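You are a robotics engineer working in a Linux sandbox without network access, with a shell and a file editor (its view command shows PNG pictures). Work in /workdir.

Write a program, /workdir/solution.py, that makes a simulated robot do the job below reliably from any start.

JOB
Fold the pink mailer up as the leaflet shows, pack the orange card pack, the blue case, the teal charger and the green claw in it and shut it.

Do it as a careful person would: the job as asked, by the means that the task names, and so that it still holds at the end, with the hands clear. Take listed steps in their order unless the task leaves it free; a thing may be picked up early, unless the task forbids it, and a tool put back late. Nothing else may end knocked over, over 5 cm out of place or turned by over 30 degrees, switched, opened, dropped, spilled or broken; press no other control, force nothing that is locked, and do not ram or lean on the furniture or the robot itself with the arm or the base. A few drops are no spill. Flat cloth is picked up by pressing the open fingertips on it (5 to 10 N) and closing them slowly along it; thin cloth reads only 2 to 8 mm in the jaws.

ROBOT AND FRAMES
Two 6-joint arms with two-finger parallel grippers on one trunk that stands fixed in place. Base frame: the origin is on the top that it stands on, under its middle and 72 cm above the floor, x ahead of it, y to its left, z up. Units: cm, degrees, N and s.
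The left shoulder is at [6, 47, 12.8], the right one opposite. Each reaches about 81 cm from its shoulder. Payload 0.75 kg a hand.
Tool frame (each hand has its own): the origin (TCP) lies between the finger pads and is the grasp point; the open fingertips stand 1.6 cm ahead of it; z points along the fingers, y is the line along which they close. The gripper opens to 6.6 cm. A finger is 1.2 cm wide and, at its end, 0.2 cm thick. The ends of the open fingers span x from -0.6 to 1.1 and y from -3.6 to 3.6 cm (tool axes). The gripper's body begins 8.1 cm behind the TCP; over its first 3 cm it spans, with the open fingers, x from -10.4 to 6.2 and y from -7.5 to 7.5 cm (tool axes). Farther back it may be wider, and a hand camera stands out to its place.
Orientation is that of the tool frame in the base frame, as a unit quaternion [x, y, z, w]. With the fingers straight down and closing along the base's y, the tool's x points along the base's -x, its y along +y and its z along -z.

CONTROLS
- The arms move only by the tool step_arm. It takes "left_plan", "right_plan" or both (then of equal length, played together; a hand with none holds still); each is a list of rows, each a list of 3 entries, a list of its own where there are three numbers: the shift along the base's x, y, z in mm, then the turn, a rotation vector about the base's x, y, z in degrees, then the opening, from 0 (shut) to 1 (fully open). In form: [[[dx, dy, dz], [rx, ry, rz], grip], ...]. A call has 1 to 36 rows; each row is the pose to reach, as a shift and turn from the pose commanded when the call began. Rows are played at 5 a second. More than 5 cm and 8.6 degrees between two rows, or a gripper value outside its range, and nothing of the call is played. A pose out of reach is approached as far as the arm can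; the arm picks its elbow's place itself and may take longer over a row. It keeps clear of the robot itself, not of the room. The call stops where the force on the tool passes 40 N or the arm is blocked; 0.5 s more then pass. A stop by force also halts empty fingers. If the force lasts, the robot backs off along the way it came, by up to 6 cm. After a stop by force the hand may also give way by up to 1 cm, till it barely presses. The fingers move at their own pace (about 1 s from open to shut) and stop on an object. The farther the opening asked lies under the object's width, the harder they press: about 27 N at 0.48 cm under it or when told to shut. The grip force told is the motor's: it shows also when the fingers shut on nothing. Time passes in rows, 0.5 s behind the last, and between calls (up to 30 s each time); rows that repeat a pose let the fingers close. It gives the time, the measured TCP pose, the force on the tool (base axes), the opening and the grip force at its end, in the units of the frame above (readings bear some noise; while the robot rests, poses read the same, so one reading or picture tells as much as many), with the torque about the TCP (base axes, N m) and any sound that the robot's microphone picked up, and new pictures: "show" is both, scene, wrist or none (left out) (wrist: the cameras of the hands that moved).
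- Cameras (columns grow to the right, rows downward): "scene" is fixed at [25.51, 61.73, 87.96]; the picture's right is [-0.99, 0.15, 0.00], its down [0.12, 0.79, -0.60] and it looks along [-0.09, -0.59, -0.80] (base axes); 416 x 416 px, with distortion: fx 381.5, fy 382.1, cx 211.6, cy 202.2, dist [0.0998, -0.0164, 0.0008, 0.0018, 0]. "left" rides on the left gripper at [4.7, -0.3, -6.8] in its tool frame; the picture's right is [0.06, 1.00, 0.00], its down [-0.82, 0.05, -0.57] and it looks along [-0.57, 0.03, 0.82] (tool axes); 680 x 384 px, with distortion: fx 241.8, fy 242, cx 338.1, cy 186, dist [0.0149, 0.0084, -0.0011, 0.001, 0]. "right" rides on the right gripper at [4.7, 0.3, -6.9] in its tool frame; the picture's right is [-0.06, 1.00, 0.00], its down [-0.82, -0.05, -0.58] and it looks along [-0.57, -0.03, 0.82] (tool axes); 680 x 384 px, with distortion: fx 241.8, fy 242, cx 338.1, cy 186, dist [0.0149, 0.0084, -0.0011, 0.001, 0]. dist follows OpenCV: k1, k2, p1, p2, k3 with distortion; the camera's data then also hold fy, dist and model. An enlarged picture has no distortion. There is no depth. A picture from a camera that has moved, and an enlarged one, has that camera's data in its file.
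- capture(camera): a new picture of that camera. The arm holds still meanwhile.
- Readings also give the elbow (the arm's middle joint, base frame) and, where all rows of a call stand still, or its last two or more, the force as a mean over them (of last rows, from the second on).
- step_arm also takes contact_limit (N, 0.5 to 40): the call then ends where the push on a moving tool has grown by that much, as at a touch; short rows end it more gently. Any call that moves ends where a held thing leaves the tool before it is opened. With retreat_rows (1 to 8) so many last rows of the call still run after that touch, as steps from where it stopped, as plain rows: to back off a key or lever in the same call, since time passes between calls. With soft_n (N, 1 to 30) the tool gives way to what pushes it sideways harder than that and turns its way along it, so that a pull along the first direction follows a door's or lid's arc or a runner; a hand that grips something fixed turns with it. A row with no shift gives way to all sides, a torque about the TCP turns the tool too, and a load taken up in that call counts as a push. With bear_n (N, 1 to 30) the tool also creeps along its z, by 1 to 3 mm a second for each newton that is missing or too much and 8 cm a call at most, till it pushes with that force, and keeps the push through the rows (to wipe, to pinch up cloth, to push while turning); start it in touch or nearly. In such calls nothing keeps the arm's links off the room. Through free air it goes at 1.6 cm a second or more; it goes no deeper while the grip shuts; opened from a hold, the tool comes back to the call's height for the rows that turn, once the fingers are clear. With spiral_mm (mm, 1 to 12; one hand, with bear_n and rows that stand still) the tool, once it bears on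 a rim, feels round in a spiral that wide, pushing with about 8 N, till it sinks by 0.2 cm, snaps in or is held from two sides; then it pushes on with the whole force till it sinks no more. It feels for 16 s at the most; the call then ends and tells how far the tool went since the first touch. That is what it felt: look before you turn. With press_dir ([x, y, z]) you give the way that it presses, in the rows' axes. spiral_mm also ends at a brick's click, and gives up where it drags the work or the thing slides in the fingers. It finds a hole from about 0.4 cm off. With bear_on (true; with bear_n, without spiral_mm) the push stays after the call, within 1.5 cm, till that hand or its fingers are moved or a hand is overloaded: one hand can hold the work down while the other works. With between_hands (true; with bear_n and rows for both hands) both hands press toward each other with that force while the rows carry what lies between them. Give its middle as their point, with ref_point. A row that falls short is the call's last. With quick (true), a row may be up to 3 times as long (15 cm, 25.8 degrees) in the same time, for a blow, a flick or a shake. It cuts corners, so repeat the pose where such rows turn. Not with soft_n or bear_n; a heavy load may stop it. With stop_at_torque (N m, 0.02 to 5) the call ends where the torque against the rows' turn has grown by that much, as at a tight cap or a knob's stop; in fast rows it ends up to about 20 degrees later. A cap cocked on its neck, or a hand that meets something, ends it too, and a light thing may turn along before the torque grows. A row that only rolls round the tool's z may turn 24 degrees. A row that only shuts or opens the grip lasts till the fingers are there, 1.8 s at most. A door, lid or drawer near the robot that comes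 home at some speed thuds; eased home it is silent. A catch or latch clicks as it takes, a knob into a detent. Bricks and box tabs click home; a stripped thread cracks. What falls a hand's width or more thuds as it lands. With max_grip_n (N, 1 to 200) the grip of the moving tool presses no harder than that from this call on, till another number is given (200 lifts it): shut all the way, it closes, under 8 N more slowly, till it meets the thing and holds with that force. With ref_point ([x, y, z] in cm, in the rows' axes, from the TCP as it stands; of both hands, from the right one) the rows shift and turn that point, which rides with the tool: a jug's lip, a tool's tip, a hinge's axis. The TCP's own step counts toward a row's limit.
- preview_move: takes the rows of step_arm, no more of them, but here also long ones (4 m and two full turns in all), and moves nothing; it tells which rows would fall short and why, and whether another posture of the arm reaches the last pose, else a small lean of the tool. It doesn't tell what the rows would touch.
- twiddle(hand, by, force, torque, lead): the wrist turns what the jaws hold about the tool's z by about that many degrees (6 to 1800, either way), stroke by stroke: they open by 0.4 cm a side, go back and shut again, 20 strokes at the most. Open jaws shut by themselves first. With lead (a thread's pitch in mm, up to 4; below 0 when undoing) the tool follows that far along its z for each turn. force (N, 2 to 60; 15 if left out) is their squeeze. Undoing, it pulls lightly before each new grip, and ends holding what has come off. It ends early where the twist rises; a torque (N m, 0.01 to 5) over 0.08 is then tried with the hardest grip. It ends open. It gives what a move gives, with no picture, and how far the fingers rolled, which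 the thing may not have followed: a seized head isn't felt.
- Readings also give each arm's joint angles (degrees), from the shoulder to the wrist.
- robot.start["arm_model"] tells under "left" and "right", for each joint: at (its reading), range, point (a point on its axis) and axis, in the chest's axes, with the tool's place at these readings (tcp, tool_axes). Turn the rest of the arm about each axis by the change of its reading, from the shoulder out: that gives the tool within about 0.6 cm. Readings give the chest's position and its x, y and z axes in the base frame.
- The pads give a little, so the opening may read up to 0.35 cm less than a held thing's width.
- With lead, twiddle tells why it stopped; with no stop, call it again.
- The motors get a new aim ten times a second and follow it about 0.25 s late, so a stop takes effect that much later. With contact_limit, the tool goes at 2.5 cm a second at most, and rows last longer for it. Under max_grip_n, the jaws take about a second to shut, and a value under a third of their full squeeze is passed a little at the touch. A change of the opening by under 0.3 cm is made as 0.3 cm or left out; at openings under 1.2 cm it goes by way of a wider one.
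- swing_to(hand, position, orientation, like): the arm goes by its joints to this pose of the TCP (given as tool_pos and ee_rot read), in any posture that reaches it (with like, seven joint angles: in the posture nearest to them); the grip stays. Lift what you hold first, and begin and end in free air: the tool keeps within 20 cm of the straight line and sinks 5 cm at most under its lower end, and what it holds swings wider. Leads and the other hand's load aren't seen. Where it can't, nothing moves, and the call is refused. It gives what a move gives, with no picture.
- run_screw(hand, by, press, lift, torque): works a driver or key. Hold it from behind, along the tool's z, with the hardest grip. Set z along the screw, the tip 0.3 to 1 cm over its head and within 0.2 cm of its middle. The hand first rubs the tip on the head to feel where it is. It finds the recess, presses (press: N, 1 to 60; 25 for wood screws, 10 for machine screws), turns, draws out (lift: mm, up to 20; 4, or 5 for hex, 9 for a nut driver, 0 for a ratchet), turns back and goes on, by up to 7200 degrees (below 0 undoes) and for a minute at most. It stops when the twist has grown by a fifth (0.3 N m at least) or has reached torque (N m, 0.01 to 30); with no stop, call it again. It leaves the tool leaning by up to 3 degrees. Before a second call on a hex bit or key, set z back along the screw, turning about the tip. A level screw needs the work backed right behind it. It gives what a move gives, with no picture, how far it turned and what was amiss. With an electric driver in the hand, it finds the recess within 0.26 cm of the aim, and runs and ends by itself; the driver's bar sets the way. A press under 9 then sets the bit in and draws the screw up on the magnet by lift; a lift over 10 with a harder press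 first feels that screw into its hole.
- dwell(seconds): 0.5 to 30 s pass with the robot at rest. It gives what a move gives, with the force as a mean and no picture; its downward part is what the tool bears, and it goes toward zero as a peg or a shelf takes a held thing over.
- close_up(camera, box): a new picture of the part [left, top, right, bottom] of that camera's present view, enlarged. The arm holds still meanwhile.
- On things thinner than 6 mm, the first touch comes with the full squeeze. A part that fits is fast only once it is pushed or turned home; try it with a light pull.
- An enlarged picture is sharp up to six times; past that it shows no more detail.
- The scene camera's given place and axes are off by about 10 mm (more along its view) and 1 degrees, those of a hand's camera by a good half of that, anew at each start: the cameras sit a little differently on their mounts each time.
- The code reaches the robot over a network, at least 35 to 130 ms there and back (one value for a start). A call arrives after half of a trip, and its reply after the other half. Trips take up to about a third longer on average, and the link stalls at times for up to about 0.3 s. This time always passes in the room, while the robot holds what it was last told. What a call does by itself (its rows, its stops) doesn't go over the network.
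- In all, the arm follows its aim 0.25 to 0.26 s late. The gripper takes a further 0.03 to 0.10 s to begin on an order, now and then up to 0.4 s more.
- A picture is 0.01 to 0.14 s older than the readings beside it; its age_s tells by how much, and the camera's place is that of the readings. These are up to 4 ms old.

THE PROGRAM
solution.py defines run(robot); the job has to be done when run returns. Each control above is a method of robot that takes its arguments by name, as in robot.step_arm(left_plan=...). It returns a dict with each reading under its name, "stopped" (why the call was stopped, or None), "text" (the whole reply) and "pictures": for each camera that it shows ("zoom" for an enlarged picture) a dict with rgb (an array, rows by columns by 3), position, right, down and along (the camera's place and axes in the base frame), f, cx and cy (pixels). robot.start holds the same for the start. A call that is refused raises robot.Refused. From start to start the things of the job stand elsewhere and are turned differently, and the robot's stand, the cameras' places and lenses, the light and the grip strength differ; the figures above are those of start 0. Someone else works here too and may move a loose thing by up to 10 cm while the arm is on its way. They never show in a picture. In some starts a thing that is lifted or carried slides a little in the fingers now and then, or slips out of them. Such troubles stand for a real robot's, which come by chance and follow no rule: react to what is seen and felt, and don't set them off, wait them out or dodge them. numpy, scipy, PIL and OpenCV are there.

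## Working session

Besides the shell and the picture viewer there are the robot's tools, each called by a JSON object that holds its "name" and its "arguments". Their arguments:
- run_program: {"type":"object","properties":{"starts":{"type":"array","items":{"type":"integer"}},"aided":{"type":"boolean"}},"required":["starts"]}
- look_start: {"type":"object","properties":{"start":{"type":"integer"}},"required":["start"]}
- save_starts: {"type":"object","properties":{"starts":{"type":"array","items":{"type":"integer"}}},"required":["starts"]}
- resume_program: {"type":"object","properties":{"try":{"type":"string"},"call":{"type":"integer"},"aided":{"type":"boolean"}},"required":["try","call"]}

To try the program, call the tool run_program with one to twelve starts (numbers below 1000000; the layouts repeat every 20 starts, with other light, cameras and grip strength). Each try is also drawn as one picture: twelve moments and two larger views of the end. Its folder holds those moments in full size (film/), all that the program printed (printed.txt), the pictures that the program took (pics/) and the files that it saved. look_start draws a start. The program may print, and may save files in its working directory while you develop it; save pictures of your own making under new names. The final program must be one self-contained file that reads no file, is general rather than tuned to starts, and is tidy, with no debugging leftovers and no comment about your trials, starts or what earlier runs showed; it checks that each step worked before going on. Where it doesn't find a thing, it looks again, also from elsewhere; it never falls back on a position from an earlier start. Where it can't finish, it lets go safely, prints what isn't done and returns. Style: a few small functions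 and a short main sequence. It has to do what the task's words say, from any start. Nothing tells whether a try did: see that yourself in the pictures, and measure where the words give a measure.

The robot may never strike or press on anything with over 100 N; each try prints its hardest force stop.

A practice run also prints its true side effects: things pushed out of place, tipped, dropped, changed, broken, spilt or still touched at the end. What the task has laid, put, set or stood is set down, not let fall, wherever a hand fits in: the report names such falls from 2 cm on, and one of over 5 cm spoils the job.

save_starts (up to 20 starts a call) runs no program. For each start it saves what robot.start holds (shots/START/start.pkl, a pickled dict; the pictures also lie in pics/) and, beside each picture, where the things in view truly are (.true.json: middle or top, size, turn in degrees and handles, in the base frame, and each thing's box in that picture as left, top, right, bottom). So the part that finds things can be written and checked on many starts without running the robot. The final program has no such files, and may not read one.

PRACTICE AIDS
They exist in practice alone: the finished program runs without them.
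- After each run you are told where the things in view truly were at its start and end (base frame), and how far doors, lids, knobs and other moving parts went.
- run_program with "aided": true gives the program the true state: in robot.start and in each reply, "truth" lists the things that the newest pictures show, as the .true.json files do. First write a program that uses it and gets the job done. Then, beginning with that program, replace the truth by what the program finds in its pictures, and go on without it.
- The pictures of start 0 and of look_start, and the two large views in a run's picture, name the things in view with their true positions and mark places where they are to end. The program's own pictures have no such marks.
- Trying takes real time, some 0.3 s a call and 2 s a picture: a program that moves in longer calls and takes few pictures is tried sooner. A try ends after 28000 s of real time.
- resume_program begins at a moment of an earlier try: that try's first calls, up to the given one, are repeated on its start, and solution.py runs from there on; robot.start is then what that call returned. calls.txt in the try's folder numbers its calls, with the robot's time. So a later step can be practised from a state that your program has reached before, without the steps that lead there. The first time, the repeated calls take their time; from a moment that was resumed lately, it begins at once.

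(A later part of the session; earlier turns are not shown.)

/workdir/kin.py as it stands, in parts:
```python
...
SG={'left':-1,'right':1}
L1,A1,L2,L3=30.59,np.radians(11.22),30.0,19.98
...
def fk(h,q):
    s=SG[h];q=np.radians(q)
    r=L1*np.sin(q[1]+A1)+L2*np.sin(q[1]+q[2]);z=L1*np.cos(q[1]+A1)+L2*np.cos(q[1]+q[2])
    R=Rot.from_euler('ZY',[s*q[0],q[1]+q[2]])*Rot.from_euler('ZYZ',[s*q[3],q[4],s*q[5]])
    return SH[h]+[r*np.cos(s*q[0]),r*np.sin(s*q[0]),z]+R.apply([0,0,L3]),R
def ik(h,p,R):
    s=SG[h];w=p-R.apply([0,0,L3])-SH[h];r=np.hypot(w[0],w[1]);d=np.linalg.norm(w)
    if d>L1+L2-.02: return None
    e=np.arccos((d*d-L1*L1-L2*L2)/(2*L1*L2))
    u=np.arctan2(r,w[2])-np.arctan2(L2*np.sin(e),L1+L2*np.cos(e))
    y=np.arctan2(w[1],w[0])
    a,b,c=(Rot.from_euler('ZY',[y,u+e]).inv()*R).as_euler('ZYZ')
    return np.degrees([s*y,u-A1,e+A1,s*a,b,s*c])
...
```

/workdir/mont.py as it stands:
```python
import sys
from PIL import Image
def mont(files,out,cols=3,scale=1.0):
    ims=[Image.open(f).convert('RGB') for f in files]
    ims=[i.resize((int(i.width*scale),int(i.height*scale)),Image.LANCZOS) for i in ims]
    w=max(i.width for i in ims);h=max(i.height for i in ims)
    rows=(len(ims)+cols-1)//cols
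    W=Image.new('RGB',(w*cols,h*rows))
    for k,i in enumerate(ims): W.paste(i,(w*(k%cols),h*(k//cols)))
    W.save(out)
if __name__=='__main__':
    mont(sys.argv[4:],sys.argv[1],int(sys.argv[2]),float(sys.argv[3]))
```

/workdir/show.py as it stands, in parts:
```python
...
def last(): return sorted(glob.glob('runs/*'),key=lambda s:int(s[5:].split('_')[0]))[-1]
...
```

{"name": "run_program", "arguments": {"starts": [10,35], "aided": true}}

```text
start 10: the program ran to its end; ended at 53 s after 49 calls; force stops 0; side effects: none; picture: runs/010_start10/film.png
truly, at the start (base frame, cm): pink mailer middle [20.0, -2.3, 0.2], turned 107.0 degrees; orange card pack middle [7.5, 32.5, 1.6], turned 94.0 degrees; pink mailer inside top [19.6, -2.4, 0.3], turned 107.0 degrees; blue case middle [16.1, 32.9, 1.6], turned 84.0 degrees; teal charger middle [30.9, 32.7, 1.7], turned 170.0 degrees; green claw middle [23.5, 32.0, 2.4], turned 98.0 degrees; small work board middle [19.0, 32.5, 0.3], turned 90.0 degrees; pink mailer left inner wall middle [26.0, -22.3, 0.2], turned to 0.0 degrees (shut 90.0, open 0.0); pink mailer left wall top middle [25.0, -19.0, 0.2], turned to 0.0 degrees (shut 90.0, open 0.0); pink mailer right inner wall middle [13.9, 17.7, 0.2], turned to 0.0 degrees (shut 90.0, open 0.0); pink mailer left outer wall middle [24.0, -15.7, 0.2], turned to 0.0 degrees (shut 90.0, open 0.0); pink mailer right front ear middle [25.3, 13.4, 0.2], turned to -0.0 degrees (shut 90.0, open 0.0); pink mailer left front ear middle [33.1, -12.4, 0.2], turned to -0.0 degrees (shut 90.0, open 0.0); pink mailer right wall top middle [14.9, 14.4, 0.2], turned to 0.0 degrees (shut 90.0, open 0.0); pink mailer left back ear middle [14.6, -18.0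, 0.2], turned to 0.0 degrees (shut 90.0, open 0.0); pink mailer right outer wall middle [15.9, 11.1, 0.2], turned to 0.0 degrees (shut 90.0, open 0.0)
truly, at the end (base frame, cm): pink mailer middle [20.0, -2.3, 0.2], turned 107.0 degrees; orange card pack middle [7.5, 32.5, 1.6], turned 94.0 degrees; pink mailer inside top [19.6, -2.4, 0.3], turned 107.0 degrees; blue case middle [16.1, 32.9, 1.6], turned 84.0 degrees; teal charger middle [30.9, 32.7, 1.7], turned 170.0 degrees; green claw middle [23.5, 32.0, 2.4], turned 98.0 degrees; pink mailer left outer wall middle [24.0, -15.7, 0.2], turned to 0.0 degrees (shut 90.0, open 0.0); pink mailer left wall top middle [25.0, -19.0, 0.2], turned to 0.0 degrees (shut 90.0, open 0.0); pink mailer left back ear middle [14.6, -18.0, 0.2], turned to 0.0 degrees (shut 90.0, open 0.0); pink mailer left front ear middle [33.1, -12.4, 0.2], turned to -0.0 degrees (shut 90.0, open 0.0); small work board middle [19.0, 32.5, 0.3], turned 90.0 degrees; pink mailer left inner wall middle [26.0, -22.3, 0.2], turned to 0.0 degrees (shut 90.0, open 0.0); pink mailer right inner wall middle [13.9, 17.7, 0.2], turned to 0.0 degrees (shut 90.0, open 0.0); pink mailer back wall middle [10.6, -5.1, 0.2], turned to -0.0 degrees (shut 90.0, open 0.0); pink mailer front wall middle [29.3, 0.5, 0.2], turned to 0.0 degrees (shut 90.0, open 0.0); pink mailer right wall top middle [14.9, 14.4, 0.2], turned to 0.0 degrees (shut 90.0, open 0.0)
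truly, parts that move: pink mailer left inner wall turns from 90 (shut) to 0 (open) degrees: 0 at the start, 0 to 0 on the way, 0 at the end; pink mailer left wall top turns from 90 (shut) to 0 (open) degrees: 0 at the start, 0 to 0 on the way, 0 at the end; pink mailer right inner wall turns from 90 (shut) to 0 (open) degrees: 0 at the start, 0 to 0 on the way, 0 at the end; pink mailer left outer wall turns from 90 (shut) to 0 (open) degrees: 0 at the start, 0 to 0 on the way, 0 at the end; pink mailer right front ear turns from 90 (shut) to 0 (open) degrees: -0 at the start, -0 to -0 on the way, -0 at the end; pink mailer left front ear turns from 90 (shut) to 0 (open) degrees: -0 at the start, -0 to -0 on the way, -0 at the end; pink mailer right wall top turns from 90 (shut) to 0 (open) degrees: 0 at the start, 0 to 0 on the way, 0 at the end; pink mailer left back ear turns from 90 (shut) to 0 (open) degrees: 0 at the start, 0 to 0 on the way, 0 at the end

start 35: the program ran to its end; ended at 58 s after 49 calls; force stops 0; side effects: none; picture: runs/010_start35/film.png
truly, at the start (base frame, cm): pink mailer middle [24.5, -4.6, 0.2], turned 83.0 degrees; orange card pack middle [7.5, 32.5, 1.6], turned 94.0 degrees; pink mailer inside top [24.1, -4.6, 0.3], turned 83.0 degrees; blue case middle [16.1, 32.9, 1.6], turned 84.0 degrees; teal charger middle [30.9, 32.7, 1.7], turned 170.0 degrees; green claw middle [23.5, 32.0, 2.4], turned 98.0 degrees; small work board middle [19.0, 32.5, 0.3], turned 90.0 degrees; pink mailer left inner wall middle [22.0, -25.4, 0.2], turned to 0.0 degrees (shut 90.0, open 0.0); pink mailer left front ear middle [32.5, -19.2, 0.2], turned to -0.0 degrees (shut 90.0, open 0.0); pink mailer left wall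 top middle [22.4, -22.0, 0.2], turned to 0.0 degrees (shut 90.0, open 0.0); pink mailer right inner wall middle [27.1, 16.1, 0.2], turned to 0.0 degrees (shut 90.0, open 0.0); pink mailer left outer wall middle [22.8, -18.5, 0.2], turned to 0.0 degrees (shut 90.0, open 0.0); pink mailer right wall top middle [26.7, 12.7, 0.2], turned to 0.0 degrees (shut 90.0, open 0.0); pink mailer right outer wall middle [26.3, 9.3, 0.2], turned to 0.0 degrees (shut 90.0, open 0.0); pink mailer right back ear middle [16.6, 9.9, 0.2], turned to 0.0 degrees (shut 90.0, open 0.0); pink mailer right front ear middle [35.8, 7.6, 0.2], turned to -0.0 degrees (shut 90.0, open 0.0)
truly, at the end (base frame, cm): pink mailer middle [24.5, -4.6, 0.2], turned 83.0 degrees; orange card pack middle [7.5, 32.5, 1.6], turned 94.0 degrees; pink mailer inside top [24.1, -4.6, 0.3], turned 83.0 degrees; blue case middle [16.1, 32.9, 1.6], turned 84.0 degrees; teal charger middle [30.9, 32.7, 1.7], turned 170.0 degrees; green claw middle [23.5, 32.0, 2.4], turned 98.0 degrees; small work board middle [19.0, 32.5, 0.3], turned 90.0 degrees; pink mailer right inner wall middle [27.1, 16.1, 0.2], turned to 0.0 degrees (shut 90.0, open 0.0); pink mailer back wall middle [14.8, -3.4, 0.2], turned to -0.0 degrees (shut 90.0, open 0.0); pink mailer front wall middle [34.3, -5.8, 0.2], turned to 0.0 degrees (shut 90.0, open 0.0); pink mailer right wall top middle [26.7, 12.7, 0.2], turned to 0.0 degrees (shut 90.0, open 0.0); pink mailer left outer wall middle [22.8, -18.5, 0.2], turned to 0.0 degrees (shut 90.0, open 0.0); pink mailer right outer wall middle [26.3, 9.3, 0.2], turned to 0.0 degrees (shut 90.0, open 0.0); pink mailer right back ear middle [16.6, 9.9, 0.2], turned to 0.0 degrees (shut 90.0,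 open 0.0); pink mailer left back ear middle [13.3, -16.8, 0.2], turned to 0.0 degrees (shut 90.0, open 0.0); pink mailer left wall top middle [22.4, -22.0, 0.2], turned to 0.0 degrees (shut 90.0, open 0.0)
truly, parts that move: pink mailer left inner wall turns from 90 (shut) to 0 (open) degrees: 0 at the start, 0 to 0 on the way, 0 at the end; pink mailer left front ear turns from 90 (shut) to 0 (open) degrees: -0 at the start, -0 to -0 on the way, -0 at the end; pink mailer left wall top turns from 90 (shut) to 0 (open) degrees: 0 at the start, 0 to 0 on the way, 0 at the end; pink mailer right inner wall turns from 90 (shut) to 0 (open) degrees: 0 at the start, 0 to 0 on the way, 0 at the end; pink mailer left outer wall turns from 90 (shut) to 0 (open) degrees: 0 at the start, 0 to 0 on the way, 0 at the end; pink mailer right wall top turns from 90 (shut) to 0 (open) degrees: 0 at the start, 0 to 0 on the way, 0 at the end; pink mailer right outer wall turns from 90 (shut) to 0 (open) degrees: 0 at the start, 0 to 0 on the way, 0 at the end; pink mailer right back ear turns from 90 (shut) to 0 (open) degrees: 0 at the start, 0 to 0 on the way, 0 at the end
```

```bash
cd /workdir; cat > fr.py <<'EOF'
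from kin import *
import pickle,glob
np.set_printoptions(precision=2,suppress=True,linewidth=200)
for f in sorted(glob.glob('runs/010_*/log.pkl')):
  for h in SG:
    prev=None;D=[]
    for r in pickle.load(open(f,'rb')):
        if r['stopped']: print(r['stopped'][:80])
        if 'left_tool_pos' not in r: continue
        q=np.delete(r[h+'_joint angles'],2);qc=ik(h,r['cmd'][h][0],Rot.from_quat(r['cmd'][h][1]))
        if prev is not None: D.append((q,q-qc,q-prev))
        prev=q
    q,e,dq=map(np.array,zip(*D));a=np.radians(q)
    rw=L1*np.sin(a[:,1]+A1)+L2*np.sin(a[:,1]+a[:,2])
    print(f,h)
    for i in range(6):
        u=dq[:,i]>.5;d=dq[:,i]<-.5
        print('  j',i,'up %.2f +- %.2f  down %.2f +- %.2f'%(e[u,i].mean(),e[u,i].std(),e[d,i].mean(),e[d,i].std()),'| vs reach',np.polyfit(rw[u]/10,e[u,i],1),np.polyfit(rw[d]/10,e[d,i],1))
EOF
python3 fr.py
```

```text
runs/010_start10/log.pkl left
  j 0 up -0.30 +- 0.33  down 0.08 +- 0.32 | vs reach [ 0.11 -0.63] [ 0.17 -0.33]
  j 1 up -0.52 +- 0.29  down 1.09 +- 0.46 | vs reach [ 0.08 -0.75] [ 0.46 -0.07]
  j 2 up -0.16 +- 0.26  down 0.80 +- 0.36 | vs reach [ 0.22 -0.7 ] [0.24 0.14]
  j 3 up -0.19 +- 0.42  down 0.39 +- 0.42 | vs reach [ 0.22 -0.72] [ 0.2  -0.17]
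  j 4 up 0.07 +- 0.57  down 0.49 +- 0.59 | vs reach [-0.45  1.15] [-0.45  1.71]
  j 5 up -0.21 +- 0.55  down 0.14 +- 0.66 | vs reach [-0.15  0.19] [0.04 0.03]
runs/010_start10/log.pkl right
  j 0 up -0.24 +- 0.26  down 0.17 +- 0.28 | vs reach [ 0.08 -0.48] [0.02 0.1 ]
  j 1 up -0.94 +- 0.27  down 0.76 +- 0.49 | vs reach [ 0.36 -2.06] [ 0.76 -1.28]
  j 2 up -0.10 +- 0.37  down 0.94 +- 0.25 | vs reach [ 0.01 -0.12] [0.04 0.79]
  j 3 up -0.52 +- 0.82  down -0.11 +- 0.92 | vs reach [-0.52  1.05] [-0.24  0.66]
  j 4 up -0.18 +- 0.35  down 0.27 +- 0.29 | vs reach [-0.3   0.77] [-0.11  0.6 ]
  j 5 up 0.20 +- 1.00  down 0.51 +- 0.64 | vs reach [ 0.41 -1.09] [0.13 0.13]
runs/010_start35/log.pkl left
  j 0 up 0.01 +- 0.25  down 0.39 +- 0.30 | vs reach [-0.03  0.1 ] [-0.17  0.83]
  j 1 up -0.57 +- 0.34  down 0.44 +- 0.39 | vs reach [ 0.27 -1.31] [ 0.72 -0.95]
  j 2 up 0.09 +- 0.24  down 0.92 +- 0.33 | vs reach [ 0.07 -0.06] [0.14 0.52]
  j 3 up -0.43 +- 0.66  down -0.14 +- 0.75 | vs reach [ 0.18 -0.9 ] [ 0.03 -0.2 ]
  j 4 up -0.33 +- 0.39  down 0.19 +- 0.22 | vs reach [-0.   -0.33] [-0.01  0.22]
  j 5 up 0.48 +- 0.86  down 0.57 +- 0.74 | vs reach [-0.01  0.51] [-0.36  1.49]
runs/010_start35/log.pkl right
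  j 0 up -0.09 +- 0.32  down 0.27 +- 0.19 | vs reach [-0.   -0.08] [-0.1   0.56]
  j 1 up -0.87 +- 0.36  down 0.79 +- 0.48 | vs reach [ 0.37 -2.09] [ 0.74 -1.37]
  j 2 up -0.39 +- 0.35  down 0.73 +- 0.25 | vs reach [ 0.16 -0.91] [-0.09  1.05]
  j 3 up -0.65 +- 0.56  down -0.02 +- 0.61 | vs reach [-0.16 -0.1 ] [ 0.12 -0.41]
  j 4 up -0.28 +- 0.54  down 0.23 +- 0.60 | vs reach [-0.13  0.14] [0.03 0.12]
  j 5 up 0.46 +- 0.88  down 0.80 +- 0.67 | vs reach [-0.03  0.55] [-0.47  2.31]
```

```bash
cd /workdir; cat > fr.py <<'EOF'
from kin import *
import pickle,glob
from scipy.optimize import least_squares
np.set_printoptions(precision=2,suppress=True,linewidth=200)
def grav(h,q):
    def U(q):
        a=np.radians(q);p,R=fk(h,q);e=L1*np.cos(a[1]+A1);w=e+L2*np.cos(a[1]+a[2]);return np.array([e,w,w+R.apply([0,0,10])[2]])/100
    return np.array([(U(q+np.eye(6)[i]*1e-3)-U(q))/np.radians(1e-3) for i in range(6)])*-9.81
for f in sorted(glob.glob('runs/010_*/log.pkl')):
  L=[r for r in pickle.load(open(f,'rb')) if 'left_tool_pos' in r]
  for h in SG:
    q=np.array([np.delete(r[h+'_joint angles'],2) for r in L]);dq=np.diff(q,axis=0);q=q[1:];C=[r['cmd'][h] for r in L[1:]]
    G=np.array([grav(h,x) for x in q]);g=G@[.9,.6,.9];m=np.abs(dq)>.45;s=np.sign(dq)
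    m[[i for i,r in enumerate(L[1:]) if r['tag']=='big']]=False
    def res(x):
        qc=np.array([ik(h,c[0]+x[:3],Rot.from_quat(c[1])*Rot.from_rotvec(x[3:6],degrees=True)) for c in C])
        e=q-qc-(x[6:12]*g-s*(x[12:18]+x[18:24]*abs(g)))
        return np.r_[(e*m).ravel(),x[:6]*.1,x[6:12]*.01,x[18:]*.5]
    o=least_squares(res,np.zeros(24));x=o.x
    print(f,h,'off',x[:6],'\n  grav',x[6:12],'h0',x[12:18],'h1',x[18:],'res',np.sqrt((o.fun[:m.size].reshape(-1,6)**2).sum(0)/m.sum(0)))
print(g.min(0),g.max(0))
EOF
python3 fr.py
```

```text
runs/010_start10/log.pkl left off [ 0.05 -0.05  0.36  0.09 -0.66 -0.01] 
  grav [ 0.    0.17  0.11  0.67  0.36 -0.  ] h0 [0.18 0.6  1.56 0.17 0.36 0.15] h1 [-0.    0.06 -0.27 -0.04  0.01  0.  ] res [0.13 0.16 0.12 0.19 0.2  0.27]
runs/010_start10/log.pkl right off [ 0.02 -0.01  0.5  -0.11 -0.93  0.02] 
  grav [-0.    0.17  0.08  0.71  0.36 -0.  ] h0 [0.18 0.58 1.66 0.25 0.22 0.26] h1 [-0.    0.09 -0.27  0.04 -0.02  0.  ] res [0.11 0.1  0.2  0.23 0.18 0.3 ]
runs/010_start35/log.pkl left off [-0.02 -0.05  0.29  0.2  -0.57 -0.14] 
  grav [-0.    0.14  0.11  0.38  0.42  0.  ] h0 [0.14 0.47 0.35 0.09 0.26 0.2 ] h1 [-0.    0.07  0.02  0.45 -0.02  0.  ] res [0.23 0.16 0.18 0.21 0.24 0.4 ]
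runs/010_start35/log.pkl right off [ 0.1   0.04  0.55  0.05 -0.94 -0.05] 
  grav [-0.    0.15  0.12  0.48 -0.24 -0.  ] h0 [0.2  0.58 1.68 0.41 0.36 0.29] h1 [ 0.    0.06 -0.27 -0.27 -0.44  0.  ] res [0.15 0.19 0.23 0.23 0.24 0.28]
[-0.    2.11  3.82 -0.57 -0.21 -0.  ] [ 0.    8.73  4.47 -0.24  0.31  0.  ]
```

```bash
cd /workdir
cat > ctl.py <<'EOF'
import numpy as np, pickle, time
from scipy.spatial.transform import Rotation as Rot
LOG=[]
HANDS=('left','right')
SH={'left':np.array([6,47,12.8]),'right':np.array([6,-47,12.8])}
SG={'left':-1,'right':1}
L1,A1,L2,L3=30.59,np.radians(11.22),30.0,19.98
LO=np.radians([-175,-104,2,-175,-105,-175]);HI=np.radians([175,70,178,175,126,175])
SAG=np.radians([0,.16,.11,.55,.35,0]);H0=np.radians([.18,.55,.48,.25,.28,.22]);H1=np.radians([0,.07,0,0,0,0])
KP=np.array([160,265,227,60,60,30.])
TIP=np.array([0,0,1.6])
def unit(v):
    v=np.asarray(v,float); return v/np.linalg.norm(v)
def frame(z,x):
    z=unit(z); x=np.asarray(x,float); x=unit(x-z*(x@z)); return Rot.from_matrix(np.stack([x,np.cross(z,x),z],1))
def chain(h,q):
    """TCP, orientation, Jacobian (m), gravity torque; q in rad, unmirrored"""
    R=np.eye(3);p=SH[h].copy();pts=[];axes=[]
    for a,k,l in zip(q,(2,1,1,2,1,2),([0,0,0],[L1*np.sin(A1),0,L1*np.cos(A1)],[0,0,L2],[0,0,0],[0,0,L3],[0,0,0])):
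        pts.append(p);axes.append(R[:,k]);c,s=np.cos(a),np.sin(a)
        R=R@(np.array([[c,-s,0],[s,c,0],[0,0,1]]) if k==2 else np.array([[c,0,s],[0,1,0],[-s,0,c]]));p=p+R@l
    pts=np.array(pts);axes=np.array(axes)
    J=np.hstack([np.cross(axes,p-pts)/100,axes]).T
    g=sum(-.0981*m*np.cross(axes,c-pts)[:,2]*(np.arange(6)<n) for m,c,n in((.9,pts[2],2),(.6,pts[4],4),(.9,(pts[4]+p)/2,6)))
    return p,Rot.from_matrix(R),J,g
def ik(h,p,R):
    w=p-R.apply([0,0,L3])-SH[h];r=np.hypot(w[0],w[1]);d=np.linalg.norm(w)
    e=np.arccos(min(1,(d*d-L1*L1-L2*L2)/(2*L1*L2)))
    u=np.arctan2(r,w[2])-np.arctan2(L2*np.sin(e),L1+L2*np.cos(e))
    y=np.arctan2(w[1],w[0])
    return np.r_[y,u-A1,e+A1,(Rot.from_euler('ZY',[y,u+e]).inv()*R).as_euler('ZYZ')]
class Bot:
    def __init__(s,robot):
        s.r=robot; s.last=robot.start
        if 'left_tool_pos' not in s.last: s.last=robot.dwell(seconds=0.5)
        s.cmd={};s.aim={};s.dir={h:np.zeros(6) for h in HANDS};s.q={}
        for h in HANDS: s.sync(h,min(1,s.last[h+'_finger_gap']/6.59))
        s.truth={t['name']:t for t in robot.start.get('truth',[])}
    def sync(s,h,g):
        p,R=np.array(s.last[h+'_tool_pos']),Rot.from_quat(s.last[h+'_ee_rot'])
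        s.cmd[h]=[p,R,g];s.aim[h]=(p+R.apply(TIP),R,g,np.zeros(3));s.q[h]=ik(h,p,R)
    def note(s,r,tag=''):
        if 'left_tool_pos' in r: s.last=r
        for t in r.get('truth',[]): s.truth[t['name']]=t
        LOG.append(dict({k:v for k,v in r.items() if k!='pictures'},tag=tag,cmd={h:(c[0]-c[1].apply(TIP),c[1].as_quat(),c[2]) for h,c in s.aim.items()},raw={h:(c[0],c[1].as_quat(),c[2]) for h,c in s.cmd.items()}))
        return r
    def tip(s,h):
        return np.array(s.last[h+'_tool_pos'])+Rot.from_quat(s.last[h+'_ee_rot']).apply(TIP)
    def swing(s,h,tip,R):
        p=tip-R.apply(TIP);q=ik(h,p,R)
        r=s.r.swing_to(hand=h,position=p.tolist(),orientation=R.as_quat().tolist(),like=np.insert(np.degrees(q)*[SG[h],1,1,SG[h],1,SG[h]],2,0).tolist())
        g=s.cmd[h][2];s.cmd[h]=[p,R,g];s.aim[h]=(np.array(tip),R,g,np.zeros(3));s.q[h]=q;s.dir[h]*=0
        s.note(r,'swing')
    def go(s,left=None,right=None,v=3.0,w=6.0,tag='',**kw):
        """waypoints: (tip position, rotation, grip[, force])"""
        plans={h:([p] if isinstance(p,tuple) else p) for h,p in(('left',left),('right',right)) if p is not None}
        cur={h:s.aim[h] for h in plans}
        rows={h:[] for h in plans};aims={h:[] for h in plans}
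        for i in range(max(len(p) for p in plans.values())):
            nxt={};k=1
            for h,p in plans.items():
                q=p[min(i,len(p)-1)]
                q=nxt[h]=(np.array(q[0],float),q[1],q[2],np.array(q[3] if len(q)>3 else [0,0,0],float))
                k=max(k,int(np.ceil(np.linalg.norm(q[0]-cur[h][0])/v)),int(np.ceil(np.degrees((q[1]*cur[h][1].inv()).magnitude())/w)))
            for h in plans:
                a,b=cur[h],nxt[h];rv=(b[1]*a[1].inv()).as_rotvec()
                for j in range(1,k+1):
                    R=Rot.from_rotvec(rv*j/k)*a[1];tip=a[0]+(b[0]-a[0])*j/k;F=a[3]+(b[3]-a[3])*j/k
                    q=ik(h,tip-R.apply(TIP),R);_,_,J,g=chain(h,q)
                    if np.any(q<LO) or np.any(q>HI) or q[2]<A1+.05: print('LIMIT',tag,h,np.degrees(q).round())
                    s.dir[h]=np.clip(s.dir[h]+(q-s.q[h])/np.radians(.12),-1,1);s.q[h]=q
                    pc,Rc,_,_=chain(h,q-SAG*g+s.dir[h]*(H0+H1*abs(g))+J[:3].T@F/KP)
                    rows[h].append([pc,Rc,b[2]]);aims[h].append((tip,R,b[2],F))
            cur=nxt
        i=0;prev={h:s.cmd[h] for h in plans}
        while i<len(rows[h]):
            if any(np.linalg.norm(rows[k][i][0]-prev[k][0])>4.9 or (rows[k][i][1]*prev[k][1].inv()).magnitude()>np.radians(8.5) for k in plans):
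                for k in plans:
                    a,b=prev[k],rows[k][i];rows[k].insert(i,[(a[0]+b[0])/2,Rot.from_rotvec((b[1]*a[1].inv()).as_rotvec()/2)*a[1],b[2]]);aims[k].insert(i,aims[k][i])
            else: prev={k:rows[k][i] for k in plans};i+=1
        for i in range(0,len(rows[h]),36):
            args={h+'_plan':[[((p-s.cmd[h][0])*10).tolist(),(R*s.cmd[h][1].inv()).as_rotvec(degrees=True).tolist(),float(g)] for p,R,g in rr[i:i+36]] for h,rr in rows.items()}
            r=s.last=s.r.step_arm(**args,**kw)
            for h,rr in rows.items():
                s.cmd[h]=list(rr[i:i+36][-1]);s.aim[h]=aims[h][i:i+36][-1]
                if r['stopped']: s.sync(h,s.cmd[h][2])
            s.note(r,tag)
            if r['stopped']: break
        return r
    def look(s,c='scene',tag=''):
        return s.note(s.r.capture(camera=c),tag)
    def zoom(s,P,size,tag=''):
        if not hasattr(s,'cam'): s.cam=s.r.start.get('pictures',{}).get('scene') or s.look()['pictures']['scene']
        p=s.cam;d=np.array(P)-p['position'];z=d@p['along'];u=d@p['right']/z*p['f']+p['cx'];v=d@p['down']/z*p['f']+p['cy'];h=size/2/z*p['f']
        u=np.clip(u,h,416-h);v=np.clip(v,h,416-h)
        return s.note(s.r.close_up(camera='scene',box=[int(u-h),int(v-h),int(u-h)+int(2*h),int(v-h)+int(2*h)]),tag)
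    def boxframe(s):
        m=s.truth['pink mailer']
        R=Rot.from_euler('z',np.radians(m['yaw']));c=np.array(m['centre'][:2]+[0])
        return (lambda x,y,z:c+R.apply([x,y,z])),(lambda x,y,z:R.apply([x,y,z]))
def run(robot):
    b=Bot(robot)
    try: main(b)
    finally: pickle.dump(LOG,open('log.pkl','wb'))
EOF
cat > e1.py <<'EOF'
def main(b):
    P,D=b.boxframe()
    RL=frame(D(-.7,0,-1),D(1,0,0))
    R=frame(D(0.25,.2,-1),D(-1,0,0))
    def fpose(y,z,F=(0,0,0)): return (P(-3,y-.2,z),R,0,D(*F))
    b.swing('left',P(9,0,15),RL);b.swing('right',P(-8,-15,15),R)
    b.go(left=[(P(1,3,2),RL,0),(P(1,3,.7),RL,0),(P(1,3,.7),RL,0,[0,0,-15])],right=[fpose(-15,2),fpose(-15,0),fpose(-15,0,(0,0,-6))],tag='low')
    P,D=b.boxframe()
    b.go(right=[fpose(-13.05,0,(0,2,-4)),fpose(-13.05,0,(0,6,-4)),fpose(-13.05,0,(0,10,-3))],v=.5,tag='push')
    def arc(a,r=6.4):
        t=np.radians(a);f=max(0,9-a/8);return fpose(-6.65-r*np.cos(t),r*np.sin(t),(0,f*np.cos(t),-f*np.sin(t)))
    for a in (10,20,30,45):
        b.go(right=arc(a),v=.5,tag='arc%d'%a)
    b.zoom(P(0,-10,4),25)
    b.go(right=fpose(-14,3),v=1,tag='release')
    b.go(right=[fpose(-14,0.3),arc(10,5.5),arc(30,5.5),arc(45,5)],v=1,tag='again')
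    for y in (-8.5,-7,-5.5,-4):
        b.go(right=fpose(y,3.2),v=1.5,tag='to%g'%y)
        b.go(right=fpose(-13,3.2),v=2,tag='release')
    b.note(b.r.dwell(seconds=3),'dwell')
    R=frame(D(0.2,0,-1),D(0,1,0))
    def pose(x,z,F=(0,0,0)): return (P(x-.2,0,z),R,0,D(*F))
    b.go(right=[(P(-5,-17,12),R,0),pose(-26,12),pose(-26,2),pose(-26,0),pose(-26,0,(0,0,-6))],tag='low')
    P,D=b.boxframe()
    b.go(right=[pose(-24,0,(2,0,-4)),pose(-24,0,(8,0,-4)),pose(-24,0,(15,0,-3))],v=.5,tag='push')
    def arc(a,r=6.9):
        t=np.radians(a);f=max(0,15-a/8);return pose(-17.1-r*np.cos(t),r*np.sin(t),(f*np.cos(t),0,-f*np.sin(t)))
    for a in (10,20,30,45):
        b.go(right=arc(a),v=.5,tag='arc%d'%a)
    for x in (-19,-17,-15,-13,-11,-9,-7):
        b.go(right=pose(x,3.5),v=1.5,tag='to%g'%x)
        if x==-13: b.zoom(P(-12,0,4),35)
        b.go(right=pose(-24,2),v=3,tag='release')
    b.zoom(P(-10,-5,4),35)
EOF
cat ctl.py e1.py > solution.py
```

```text
(no output)
```

{"name": "run_program", "arguments": {"starts": [10], "aided": true}}

```text
start 10: the program ran to its end; ended at 70 s after 42 calls; force stops 0; side effects: odds mailer is still touched; picture: runs/011_start10/film.png
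truly, at the start (base frame, cm): pink mailer middle [20.0, -2.3, 0.2], turned 107.0 degrees; orange card pack middle [7.5, 32.5, 1.6], turned 94.0 degrees; pink mailer inside top [19.6, -2.4, 0.3], turned 107.0 degrees; blue case middle [16.1, 32.9, 1.6], turned 84.0 degrees; teal charger middle [30.9, 32.7, 1.7], turned 170.0 degrees; green claw middle [23.5, 32.0, 2.4], turned 98.0 degrees; small work board middle [19.0, 32.5, 0.3], turned 90.0 degrees; pink mailer left inner wall middle [26.0, -22.3, 0.2], turned to 0.0 degrees (shut 90.0, open 0.0); pink mailer left wall top middle [25.0, -19.0, 0.2], turned to 0.0 degrees (shut 90.0, open 0.0); pink mailer right inner wall middle [13.9, 17.7, 0.2], turned to 0.0 degrees (shut 90.0, open 0.0); pink mailer left outer wall middle [24.0, -15.7, 0.2], turned to 0.0 degrees (shut 90.0, open 0.0); pink mailer right front ear middle [25.3, 13.4, 0.2], turned to -0.0 degrees (shut 90.0, open 0.0); pink mailer left front ear middle [33.1, -12.4, 0.2], turned to -0.0 degrees (shut 90.0, open 0.0); pink mailer right wall top middle [14.9, 14.4, 0.2], turned to 0.0 degrees (shut 90.0, open 0.0); pink mailer left back ear middle [14.6, -18.0, 0.2], turned to 0.0 degrees (shut 90.0, open 0.0); pink mailer right outer wall middle [15.9, 11.1, 0.2], turned to 0.0 degrees (shut 90.0, open 0.0)
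truly, at the end (base frame, cm): pink mailer middle [19.7, -2.5, 0.2], turned 106.0 degrees; orange card pack middle [7.5, 32.5, 1.6], turned 94.0 degrees; pink mailer inside top [19.3, -2.6, 0.3], turned 106.0 degrees; blue case middle [16.1, 32.9, 1.6], turned 84.0 degrees; teal charger middle [30.9, 32.7, 1.7], turned 170.0 degrees; green claw middle [23.5, 32.0, 2.4], turned 98.0 degrees; pink mailer left inner wall middle [25.4, -22.6, 0.4], turned to 1.1 degrees (shut 90.0, open 0.0); pink mailer back wall middle [10.3, -5.2, 0.2], turned to 0.0 degrees (shut 90.0, open 0.0); pink mailer left wall top middle [24.5, -19.3, 0.2], turned to 1.0 degrees (shut 90.0, open 0.0); pink mailer left outer wall middle [23.5, -16.0, 0.2], turned to 0.7 degrees (shut 90.0, open 0.0); pink mailer right outer wall middle [15.9, 10.9, 0.2], turned to 0.1 degrees (shut 90.0, open 0.0); pink mailer right back ear middle [6.7, 7.8, 0.2], turned to 0.0 degrees (shut 90.0, open 0.0); pink mailer front wall middle [29.1, 0.1, 0.2], turned to 1.2 degrees (shut 90.0, open 0.0); pink mailer left front ear middle [32.7, -12.9, 0.2], turned to 0.0 degrees (shut 90.0, open 0.0); pink mailer left back ear middle [14.1, -18.1, 0.2], turned to 0.0 degrees (shut 90.0, open 0.0); pink mailer right wall top middle [14.9, 14.3, 0.2], turned to -0.0 degrees (shut 90.0, open 0.0)
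truly, parts that move: pink mailer left inner wall turns from 90 (shut) to 0 (open) degrees: 0 at the start, 0 to 1.1 on the way, 1.1 at the end; pink mailer left wall top turns from 90 (shut) to 0 (open) degrees: 0 at the start, 0 to 1.1 on the way, 1 at the end; pink mailer right inner wall turns from 90 (shut) to 0 (open) degrees: 0 at the start, 0 to 0 on the way, 0 at the end; pink mailer left outer wall turns from 90 (shut) to 0 (open) degrees: 0 at the start, 0 to 0.7 on the way, 0.7 at the end; pink mailer right front ear turns from 90 (shut) to 0 (open) degrees: -0 at the start, -0 to -0 on the way, 0 at the end; pink mailer left front ear turns from 90 (shut) to 0 (open) degrees: -0 at the start, -0 to -0 on the way, 0 at the end; pink mailer right wall top turns from 90 (shut) to 0 (open) degrees: 0 at the start, 0 to 0 on the way, -0 at the end; pink mailer left back ear turns from 90 (shut) to 0 (open) degrees: 0 at the start, 0 to 0 on the way, 0 at the end
```

```bash
cd /workdir; python3 show.py - l | head -4; python3 show.py - rt;  python3 mont.py v/a.png 3 1 $(ls runs/011_*/pics/*.png | tail -n 3)
```

```text
1 swing  |l 17.5 6.4 14.9 e 0.1 0.1 -0.1 a0.7 F 1 -1 6 g6.61
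2 swing  |l 17.4 6.5 14.8 e 0.0 0.1 -0.2 a0.8 F 2 2 3 g6.61
3 low  |l 16.8 -1.9 0.9 e -0.0 0.3 0.2 a0.4 F -0 -0 23 g0.00
4 push  |l 16.7 -1.9 0.9 e -0.1 0.3 0.2 a0.4 F -0 -0 25 g0.00
1 swing  |r 39.6 -47.1 18.9 e 0.0 0.0 -0.0 a0.1 F 2 0 2 g6.61  M[20.0, -2.3, 0.2]107,0
2 swing  |r 36.7 -5.8 14.3 e 0.0 -0.3 -0.7 a1.0 F -16 -16 -7 g6.61  M[20.0, -2.3, 0.2]107,0
3 low  |r 35.3 -0.8 -0.1 e -0.1 -0.1 -0.1 a0.2 F 10 10 14 g0.00  M[20.0, -2.4, 0.2]107,0
4 push  |r 33.2 -1.7 -0.1 e -0.3 -0.3 -0.1 a1.1 F 20 16 0 g0.00  M[19.8, -2.4, 0.2]106,0
5 arc10  |r 32.0 -1.4 0.7 e -1.4 -0.0 -0.4 a2.6 F 4 5 -6 g0.00 fw1 M[19.7, -2.5, 0.2]106,0
6 arc20  |r 32.0 -1.5 1.7 e -1.1 0.0 -0.5 a2.0 F 13 17 -4 g0.00 fw1 M[19.7, -2.5, 0.2]106,0
7 arc30  |r 31.8 -1.8 2.7 e -0.9 -0.1 -0.5 a1.9 F 14 17 -2 g0.00 fw1 M[19.7, -2.5, 0.2]106,0
8 arc45  |r 31.3 -2.1 4.0 e -0.5 -0.2 -0.5 a1.5 F 13 16 -2 g0.00 fw1 M[19.7, -2.5, 0.2]106,0
10 release  |r 34.6 -1.3 3.1 e 0.2 -0.1 0.1 a0.3 F -14 -16 -1 g0.00 fw1 M[19.7, -2.5, 0.2]106,0
11 again  |r 30.2 -2.2 3.1 e -0.6 0.0 -0.5 a1.3 F 13 16 -2 g0.00 fw1 M[19.7, -2.5, 0.2]106,0
12 to-8.5  |r 29.2 -2.7 3.1 e -0.0 0.0 -0.1 a0.1 F 11 15 -2 g0.00 fw1 M[19.7, -2.5, 0.2]106,0
13 release  |r 33.5 -1.5 3.3 e 0.0 -0.1 0.1 a0.2 F -13 -15 -1 g0.00 fw1 M[19.7, -2.5, 0.2]106,0
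14 to-7  |r 27.7 -3.1 3.2 e -0.0 0.1 -0.0 a0.3 F 10 15 -2 g0.00 fw1 M[19.7, -2.5, 0.2]106,0
15 release  |r 33.6 -1.5 3.3 e 0.1 -0.1 0.1 a0.3 F -13 -16 -1 g0.00 fw1 M[19.7, -2.5, 0.2]106,0
16 to-5.5  |r 26.3 -3.5 3.1 e -0.0 0.1 -0.1 a0.3 F 10 14 -2 g0.00 fw1 M[19.7, -2.5, 0.2]106,0
17 release  |r 33.6 -1.6 3.3 e 0.1 -0.2 0.1 a0.3 F -13 -15 -1 g0.00 fw1 M[19.7, -2.5, 0.2]106,0
18 to-4  |r 25.0 -4.0 3.3 e 0.1 0.1 0.1 a0.3 F 10 14 -3 g0.00 fw1 M[19.7, -2.5, 0.2]106,0
19 release  |r 33.6 -1.5 3.2 e 0.1 -0.0 -0.0 a0.1 F -12 -15 -0 g0.00 fw1 M[19.7, -2.5, 0.2]106,0
20 dwell  |r 33.7 -1.4 3.2 e 0.2 0.0 -0.0 a0.1 F -10 -12 -0 g0.00 fw1 M[19.7, -2.5, 0.2]106,0
21 low  |r 27.5 -27.5 -0.1 e -0.1 -0.1 -0.1 a0.4 F 2 1 14 g0.00 fw1 M[19.7, -2.5, 0.2]106,0
22 push  |r 26.1 -25.4 -0.1 e -0.2 0.3 -0.1 a0.4 F 1 -12 2 g0.00 fw1 M[19.7, -2.5, 0.2]106,0
23 arc10  |r 26.1 -24.7 1.4 e -0.2 1.0 0.2 a1.2 F 0 -1 -9 g0.00 fw1 liw1 low1 lwt1 M[19.7, -2.5, 0.2]106,0
24 arc20  |r 25.9 -24.5 2.4 e -0.3 0.8 0.0 a0.8 F 0 -1 -9 g0.00 fw1 liw1 low1 lwt1 M[19.7, -2.5, 0.2]106,0
25 arc30  |r 25.7 -24.2 3.3 e -0.4 0.6 -0.2 a0.9 F -0 -1 -10 g0.00 fw1 liw1 low1 lwt1 M[19.7, -2.5, 0.2]106,0
26 arc45  |r 25.4 -23.5 4.6 e -0.4 0.3 -0.3 a0.6 F 1 0 -9 g0.00 fw1 liw1 low1 lwt1 M[19.7, -2.5, 0.2]106,0
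27 to-19  |r 25.0 -20.9 3.5 e 0.0 0.0 0.0 a0.1 F -7 -9 1 g0.00 fw1 liw1 low1 lwt1 M[19.7, -2.5, 0.2]106,0
28 release  |r 26.3 -25.6 2.1 e -0.0 0.1 0.1 a0.3 F 10 7 -3 g0.00 fw1 liw1 low1 lwt1 M[19.7, -2.5, 0.2]106,0
29 to-17  |r 24.4 -19.0 3.5 e -0.0 0.0 0.0 a0.2 F -7 -8 -1 g0.00 fw1 liw1 low1 lwt1 M[19.7, -2.5, 0.2]106,0
30 release  |r 26.4 -25.5 2.0 e 0.0 0.3 0.0 a0.1 F 10 8 -4 g0.00 fw1 liw1 low1 lwt1 M[19.7, -2.5, 0.2]106,0
31 to-15  |r 23.9 -17.1 3.5 e 0.0 0.1 0.0 a0.2 F -6 -8 -1 g0.00 fw1 liw1 low1 lwt1 M[19.7, -2.5, 0.2]106,0
32 release  |r 26.3 -25.6 2.1 e -0.1 0.1 0.1 a0.2 F 9 7 -2 g0.00 fw1 liw1 low1 lwt1 M[19.7, -2.5, 0.2]106,0
33 to-13  |r 23.4 -15.2 3.6 e 0.1 -0.1 0.1 a0.2 F -6 -10 -1 g0.00 fw1 liw1 low1 lwt1 M[19.7, -2.5, 0.2]106,0
35 release  |r 26.3 -25.8 2.1 e -0.0 0.0 0.1 a0.4 F 9 8 -3 g0.00 fw1 liw1 low1 lwt1 M[19.7, -2.5, 0.2]106,0
36 to-11  |r 22.8 -13.4 3.5 e -0.0 -0.2 0.0 a0.3 F -5 -10 -0 g0.00 fw1 liw1 low1 lwt1 M[19.7, -2.5, 0.2]106,0
37 release  |r 26.7 -25.7 2.1 e 0.3 0.1 0.1 a0.3 F 9 8 -2 g0.00 fw1 liw1 low1 lwt1 M[19.7, -2.5, 0.2]106,0
38 to-9  |r 22.2 -11.4 3.5 e -0.0 -0.0 0.0 a0.2 F -5 -11 -1 g0.00 fw1 liw1 low1 lwt1 M[19.7, -2.5, 0.2]106,0
39 release  |r 26.4 -25.7 1.9 e -0.0 0.1 -0.1 a0.3 F 10 8 -3 g0.00 fw1 liw1 low1 lwt1 M[19.7, -2.5, 0.2]106,0
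40 to-7  |r 21.7 -9.5 3.6 e 0.0 -0.1 0.1 a0.2 F -6 -10 -1 g0.00 fw1 liw1 low1 lwt1 M[19.7, -2.5, 0.2]106,0
41 release  |r 26.3 -25.8 2.1 e -0.0 -0.0 0.1 a0.4 F 9 8 -3 g0.00 fw1 liw1 low1 lwt1 M[19.7, -2.5, 0.2]106,0
```

View /workdir/v/a.png

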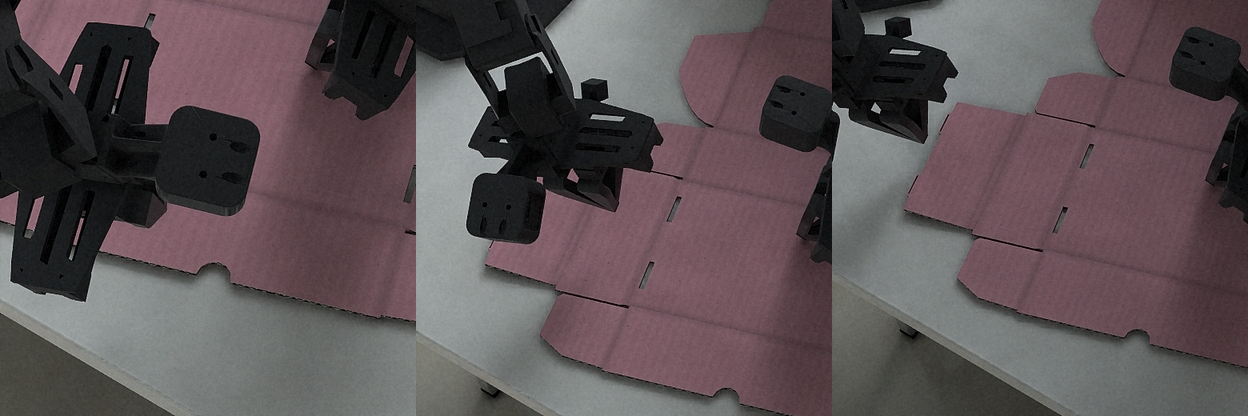

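```bash
cd /workdir; cat > e1.py <<'EOF'
def tot(b): return sum(b.truth['pink mailer left '+n]['now'] for n in('outer wall','wall top','inner wall'))
def main(b):
    P,D=b.boxframe()
    RL=frame(D(-.7,0,-1),D(1,0,0))
    p=np.radians(38)
    R=frame(D(np.cos(p),0,-np.sin(p)),D(0,1,0))
    def pose(x,z,F=(0,0,0),g=1): return (P(x,0,z)+R.apply([0,g*3.3+.1,0]),R,g,D(*F))
    b.swing('left',P(9,0,8),RL);b.swing('right',pose(-26,8)[0],R)
    b.go(left=[(P(9,3,2),RL,0),(P(9,3,.7),RL,0),(P(9,3,.7),RL,0,[0,0,-15])],right=[pose(-26,2),pose(-26,0),pose(-26,-.2,(0,0,-6))],tag='low')
    for k in range(3):
        P,D=b.boxframe()
        b.go(right=[pose(-24,-.2,(2,0,-4)),pose(-23,-.2,(2,0,-4))],v=.5,tag='push',show='wrist' if k==0 else 'none')
        b.go(right=[pose(-23,1,(2,0,0))],v=.4,tag='lift')
        if tot(b)>5 and np.linalg.norm(b.tip('right')-b.aim['right'][0])<.5: break
        b.go(right=[pose(-26,1),pose(-26,-.2,(0,0,-6))],tag='back')
    b.go(right=pose(-20,1),v=1,tag='in')
    b.go(right=pose(-26,1),tag='release')
    b.go(right=[pose(-26,-.2,(0,0,-6)),pose(-22,-.2,(0,0,-4)),pose(-20,1),pose(-18,2)],v=1,tag='in')
    b.zoom(P(-16,0,4),30)
    for x in (-16,-14,-12,-10,-8,-6):
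        b.go(right=[pose(-24,.4),pose(-18,2),pose(x,3)],v=2,tag='to%g'%x)
        if x==-10: b.zoom(P(-12,0,4),35)
        b.go(right=pose(-26,.6),v=3,tag='release')
    b.note(b.r.dwell(seconds=4),'dwell')
    b.zoom(P(-12,0,4),35)
EOF
cat ctl.py e1.py > solution.py
```

```text
(no output)
```

{"name": "run_program", "arguments": {"starts": [10], "aided": true}}

```text
start 10: the program ran to its end; ended at 54 s after 31 calls; force stops 1, the hardest at 40 N; side effects: odds mailer is still touched; picture: runs/012_start10/film.png
truly, at the start (base frame, cm): pink mailer middle [20.0, -2.3, 0.2], turned 107.0 degrees; orange card pack middle [7.5, 32.5, 1.6], turned 94.0 degrees; pink mailer inside top [19.6, -2.4, 0.3], turned 107.0 degrees; blue case middle [16.1, 32.9, 1.6], turned 84.0 degrees; teal charger middle [30.9, 32.7, 1.7], turned 170.0 degrees; green claw middle [23.5, 32.0, 2.4], turned 98.0 degrees; small work board middle [19.0, 32.5, 0.3], turned 90.0 degrees; pink mailer left inner wall middle [26.0, -22.3, 0.2], turned to 0.0 degrees (shut 90.0, open 0.0); pink mailer left wall top middle [25.0, -19.0, 0.2], turned to 0.0 degrees (shut 90.0, open 0.0); pink mailer right inner wall middle [13.9, 17.7, 0.2], turned to 0.0 degrees (shut 90.0, open 0.0); pink mailer left outer wall middle [24.0, -15.7, 0.2], turned to 0.0 degrees (shut 90.0, open 0.0); pink mailer right front ear middle [25.3, 13.4, 0.2], turned to -0.0 degrees (shut 90.0, open 0.0); pink mailer left front ear middle [33.1, -12.4, 0.2], turned to -0.0 degrees (shut 90.0, open 0.0); pink mailer right wall top middle [14.9, 14.4, 0.2], turned to 0.0 degrees (shut 90.0, open 0.0); pink mailer left back ear middle [14.6, -18.0, 0.2], turned to 0.0 degrees (shut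 90.0, open 0.0); pink mailer right outer wall middle [15.9, 11.1, 0.2], turned to 0.0 degrees (shut 90.0, open 0.0)
truly, at the end (base frame, cm): pink mailer middle [20.2, -2.0, 0.2], turned 109.0 degrees; orange card pack middle [7.5, 32.5, 1.6], turned 94.0 degrees; pink mailer inside top [19.9, -2.1, 0.3], turned 109.0 degrees; blue case middle [16.1, 32.9, 1.6], turned 84.0 degrees; teal charger middle [30.9, 32.7, 1.7], turned 170.0 degrees; green claw middle [23.5, 32.0, 2.4], turned 98.0 degrees; pink mailer right outer wall middle [15.7, 11.3, 0.2], turned to 0.0 degrees (shut 90.0, open 0.0); pink mailer left inner wall middle [27.1, -21.7, 0.2], turned to 0.6 degrees (shut 90.0, open 0.0); pink mailer right wall top middle [14.5, 14.6, 0.2], turned to -0.0 degrees (shut 90.0, open 0.0); pink mailer left wall top middle [26.0, -18.5, 0.2], turned to 0.4 degrees (shut 90.0, open 0.0); pink mailer right inner wall middle [13.4, 17.8, 0.2], turned to -0.0 degrees (shut 90.0, open 0.0); pink mailer back wall middle [11.0, -5.2, 0.2], turned to 0.0 degrees (shut 90.0, open 0.0); pink mailer left outer wall middle [24.8, -15.2, 0.2], turned to 0.2 degrees (shut 90.0, open 0.0); pink mailer right front ear middle [25.0, 14.0, 0.2], turned to 0.0 degrees (shut 90.0, open 0.0); pink mailer left front ear middle [33.8, -11.5, 0.2], turned to -0.0 degrees (shut 90.0, open 0.0); pink mailer right lid wing middle [-2.2, 3.1, 0.2], turned to 0.0 degrees (shut 90.0, open 0.0)
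truly, parts that move: pink mailer left inner wall turns from 90 (shut) to 0 (open) degrees: 0 at the start, 0 to 7 on the way, 0.6 at the end; pink mailer left wall top turns from 90 (shut) to 0 (open) degrees: 0 at the start, -0.1 to 6.6 on the way, 0.4 at the end; pink mailer right inner wall turns from 90 (shut) to 0 (open) degrees: 0 at the start, 0 to 0 on the way, -0 at the end; pink mailer left outer wall turns from 90 (shut) to 0 (open) degrees: 0 at the start, 0 to 0.4 on the way, 0.2 at the end; pink mailer right front ear turns from 90 (shut) to 0 (open) degrees: -0 at the start, -0 to -0 on the way, 0 at the end; pink mailer left front ear turns from 90 (shut) to 0 (open) degrees: -0 at the start, -0 to -0 on the way, -0 at the end; pink mailer right wall top turns from 90 (shut) to 0 (open) degrees: 0 at the start, 0 to 0 on the way, -0 at the end; pink mailer left back ear turns from 90 (shut) to 0 (open) degrees: 0 at the start, 0 to 0 on the way, -0 at the end
```

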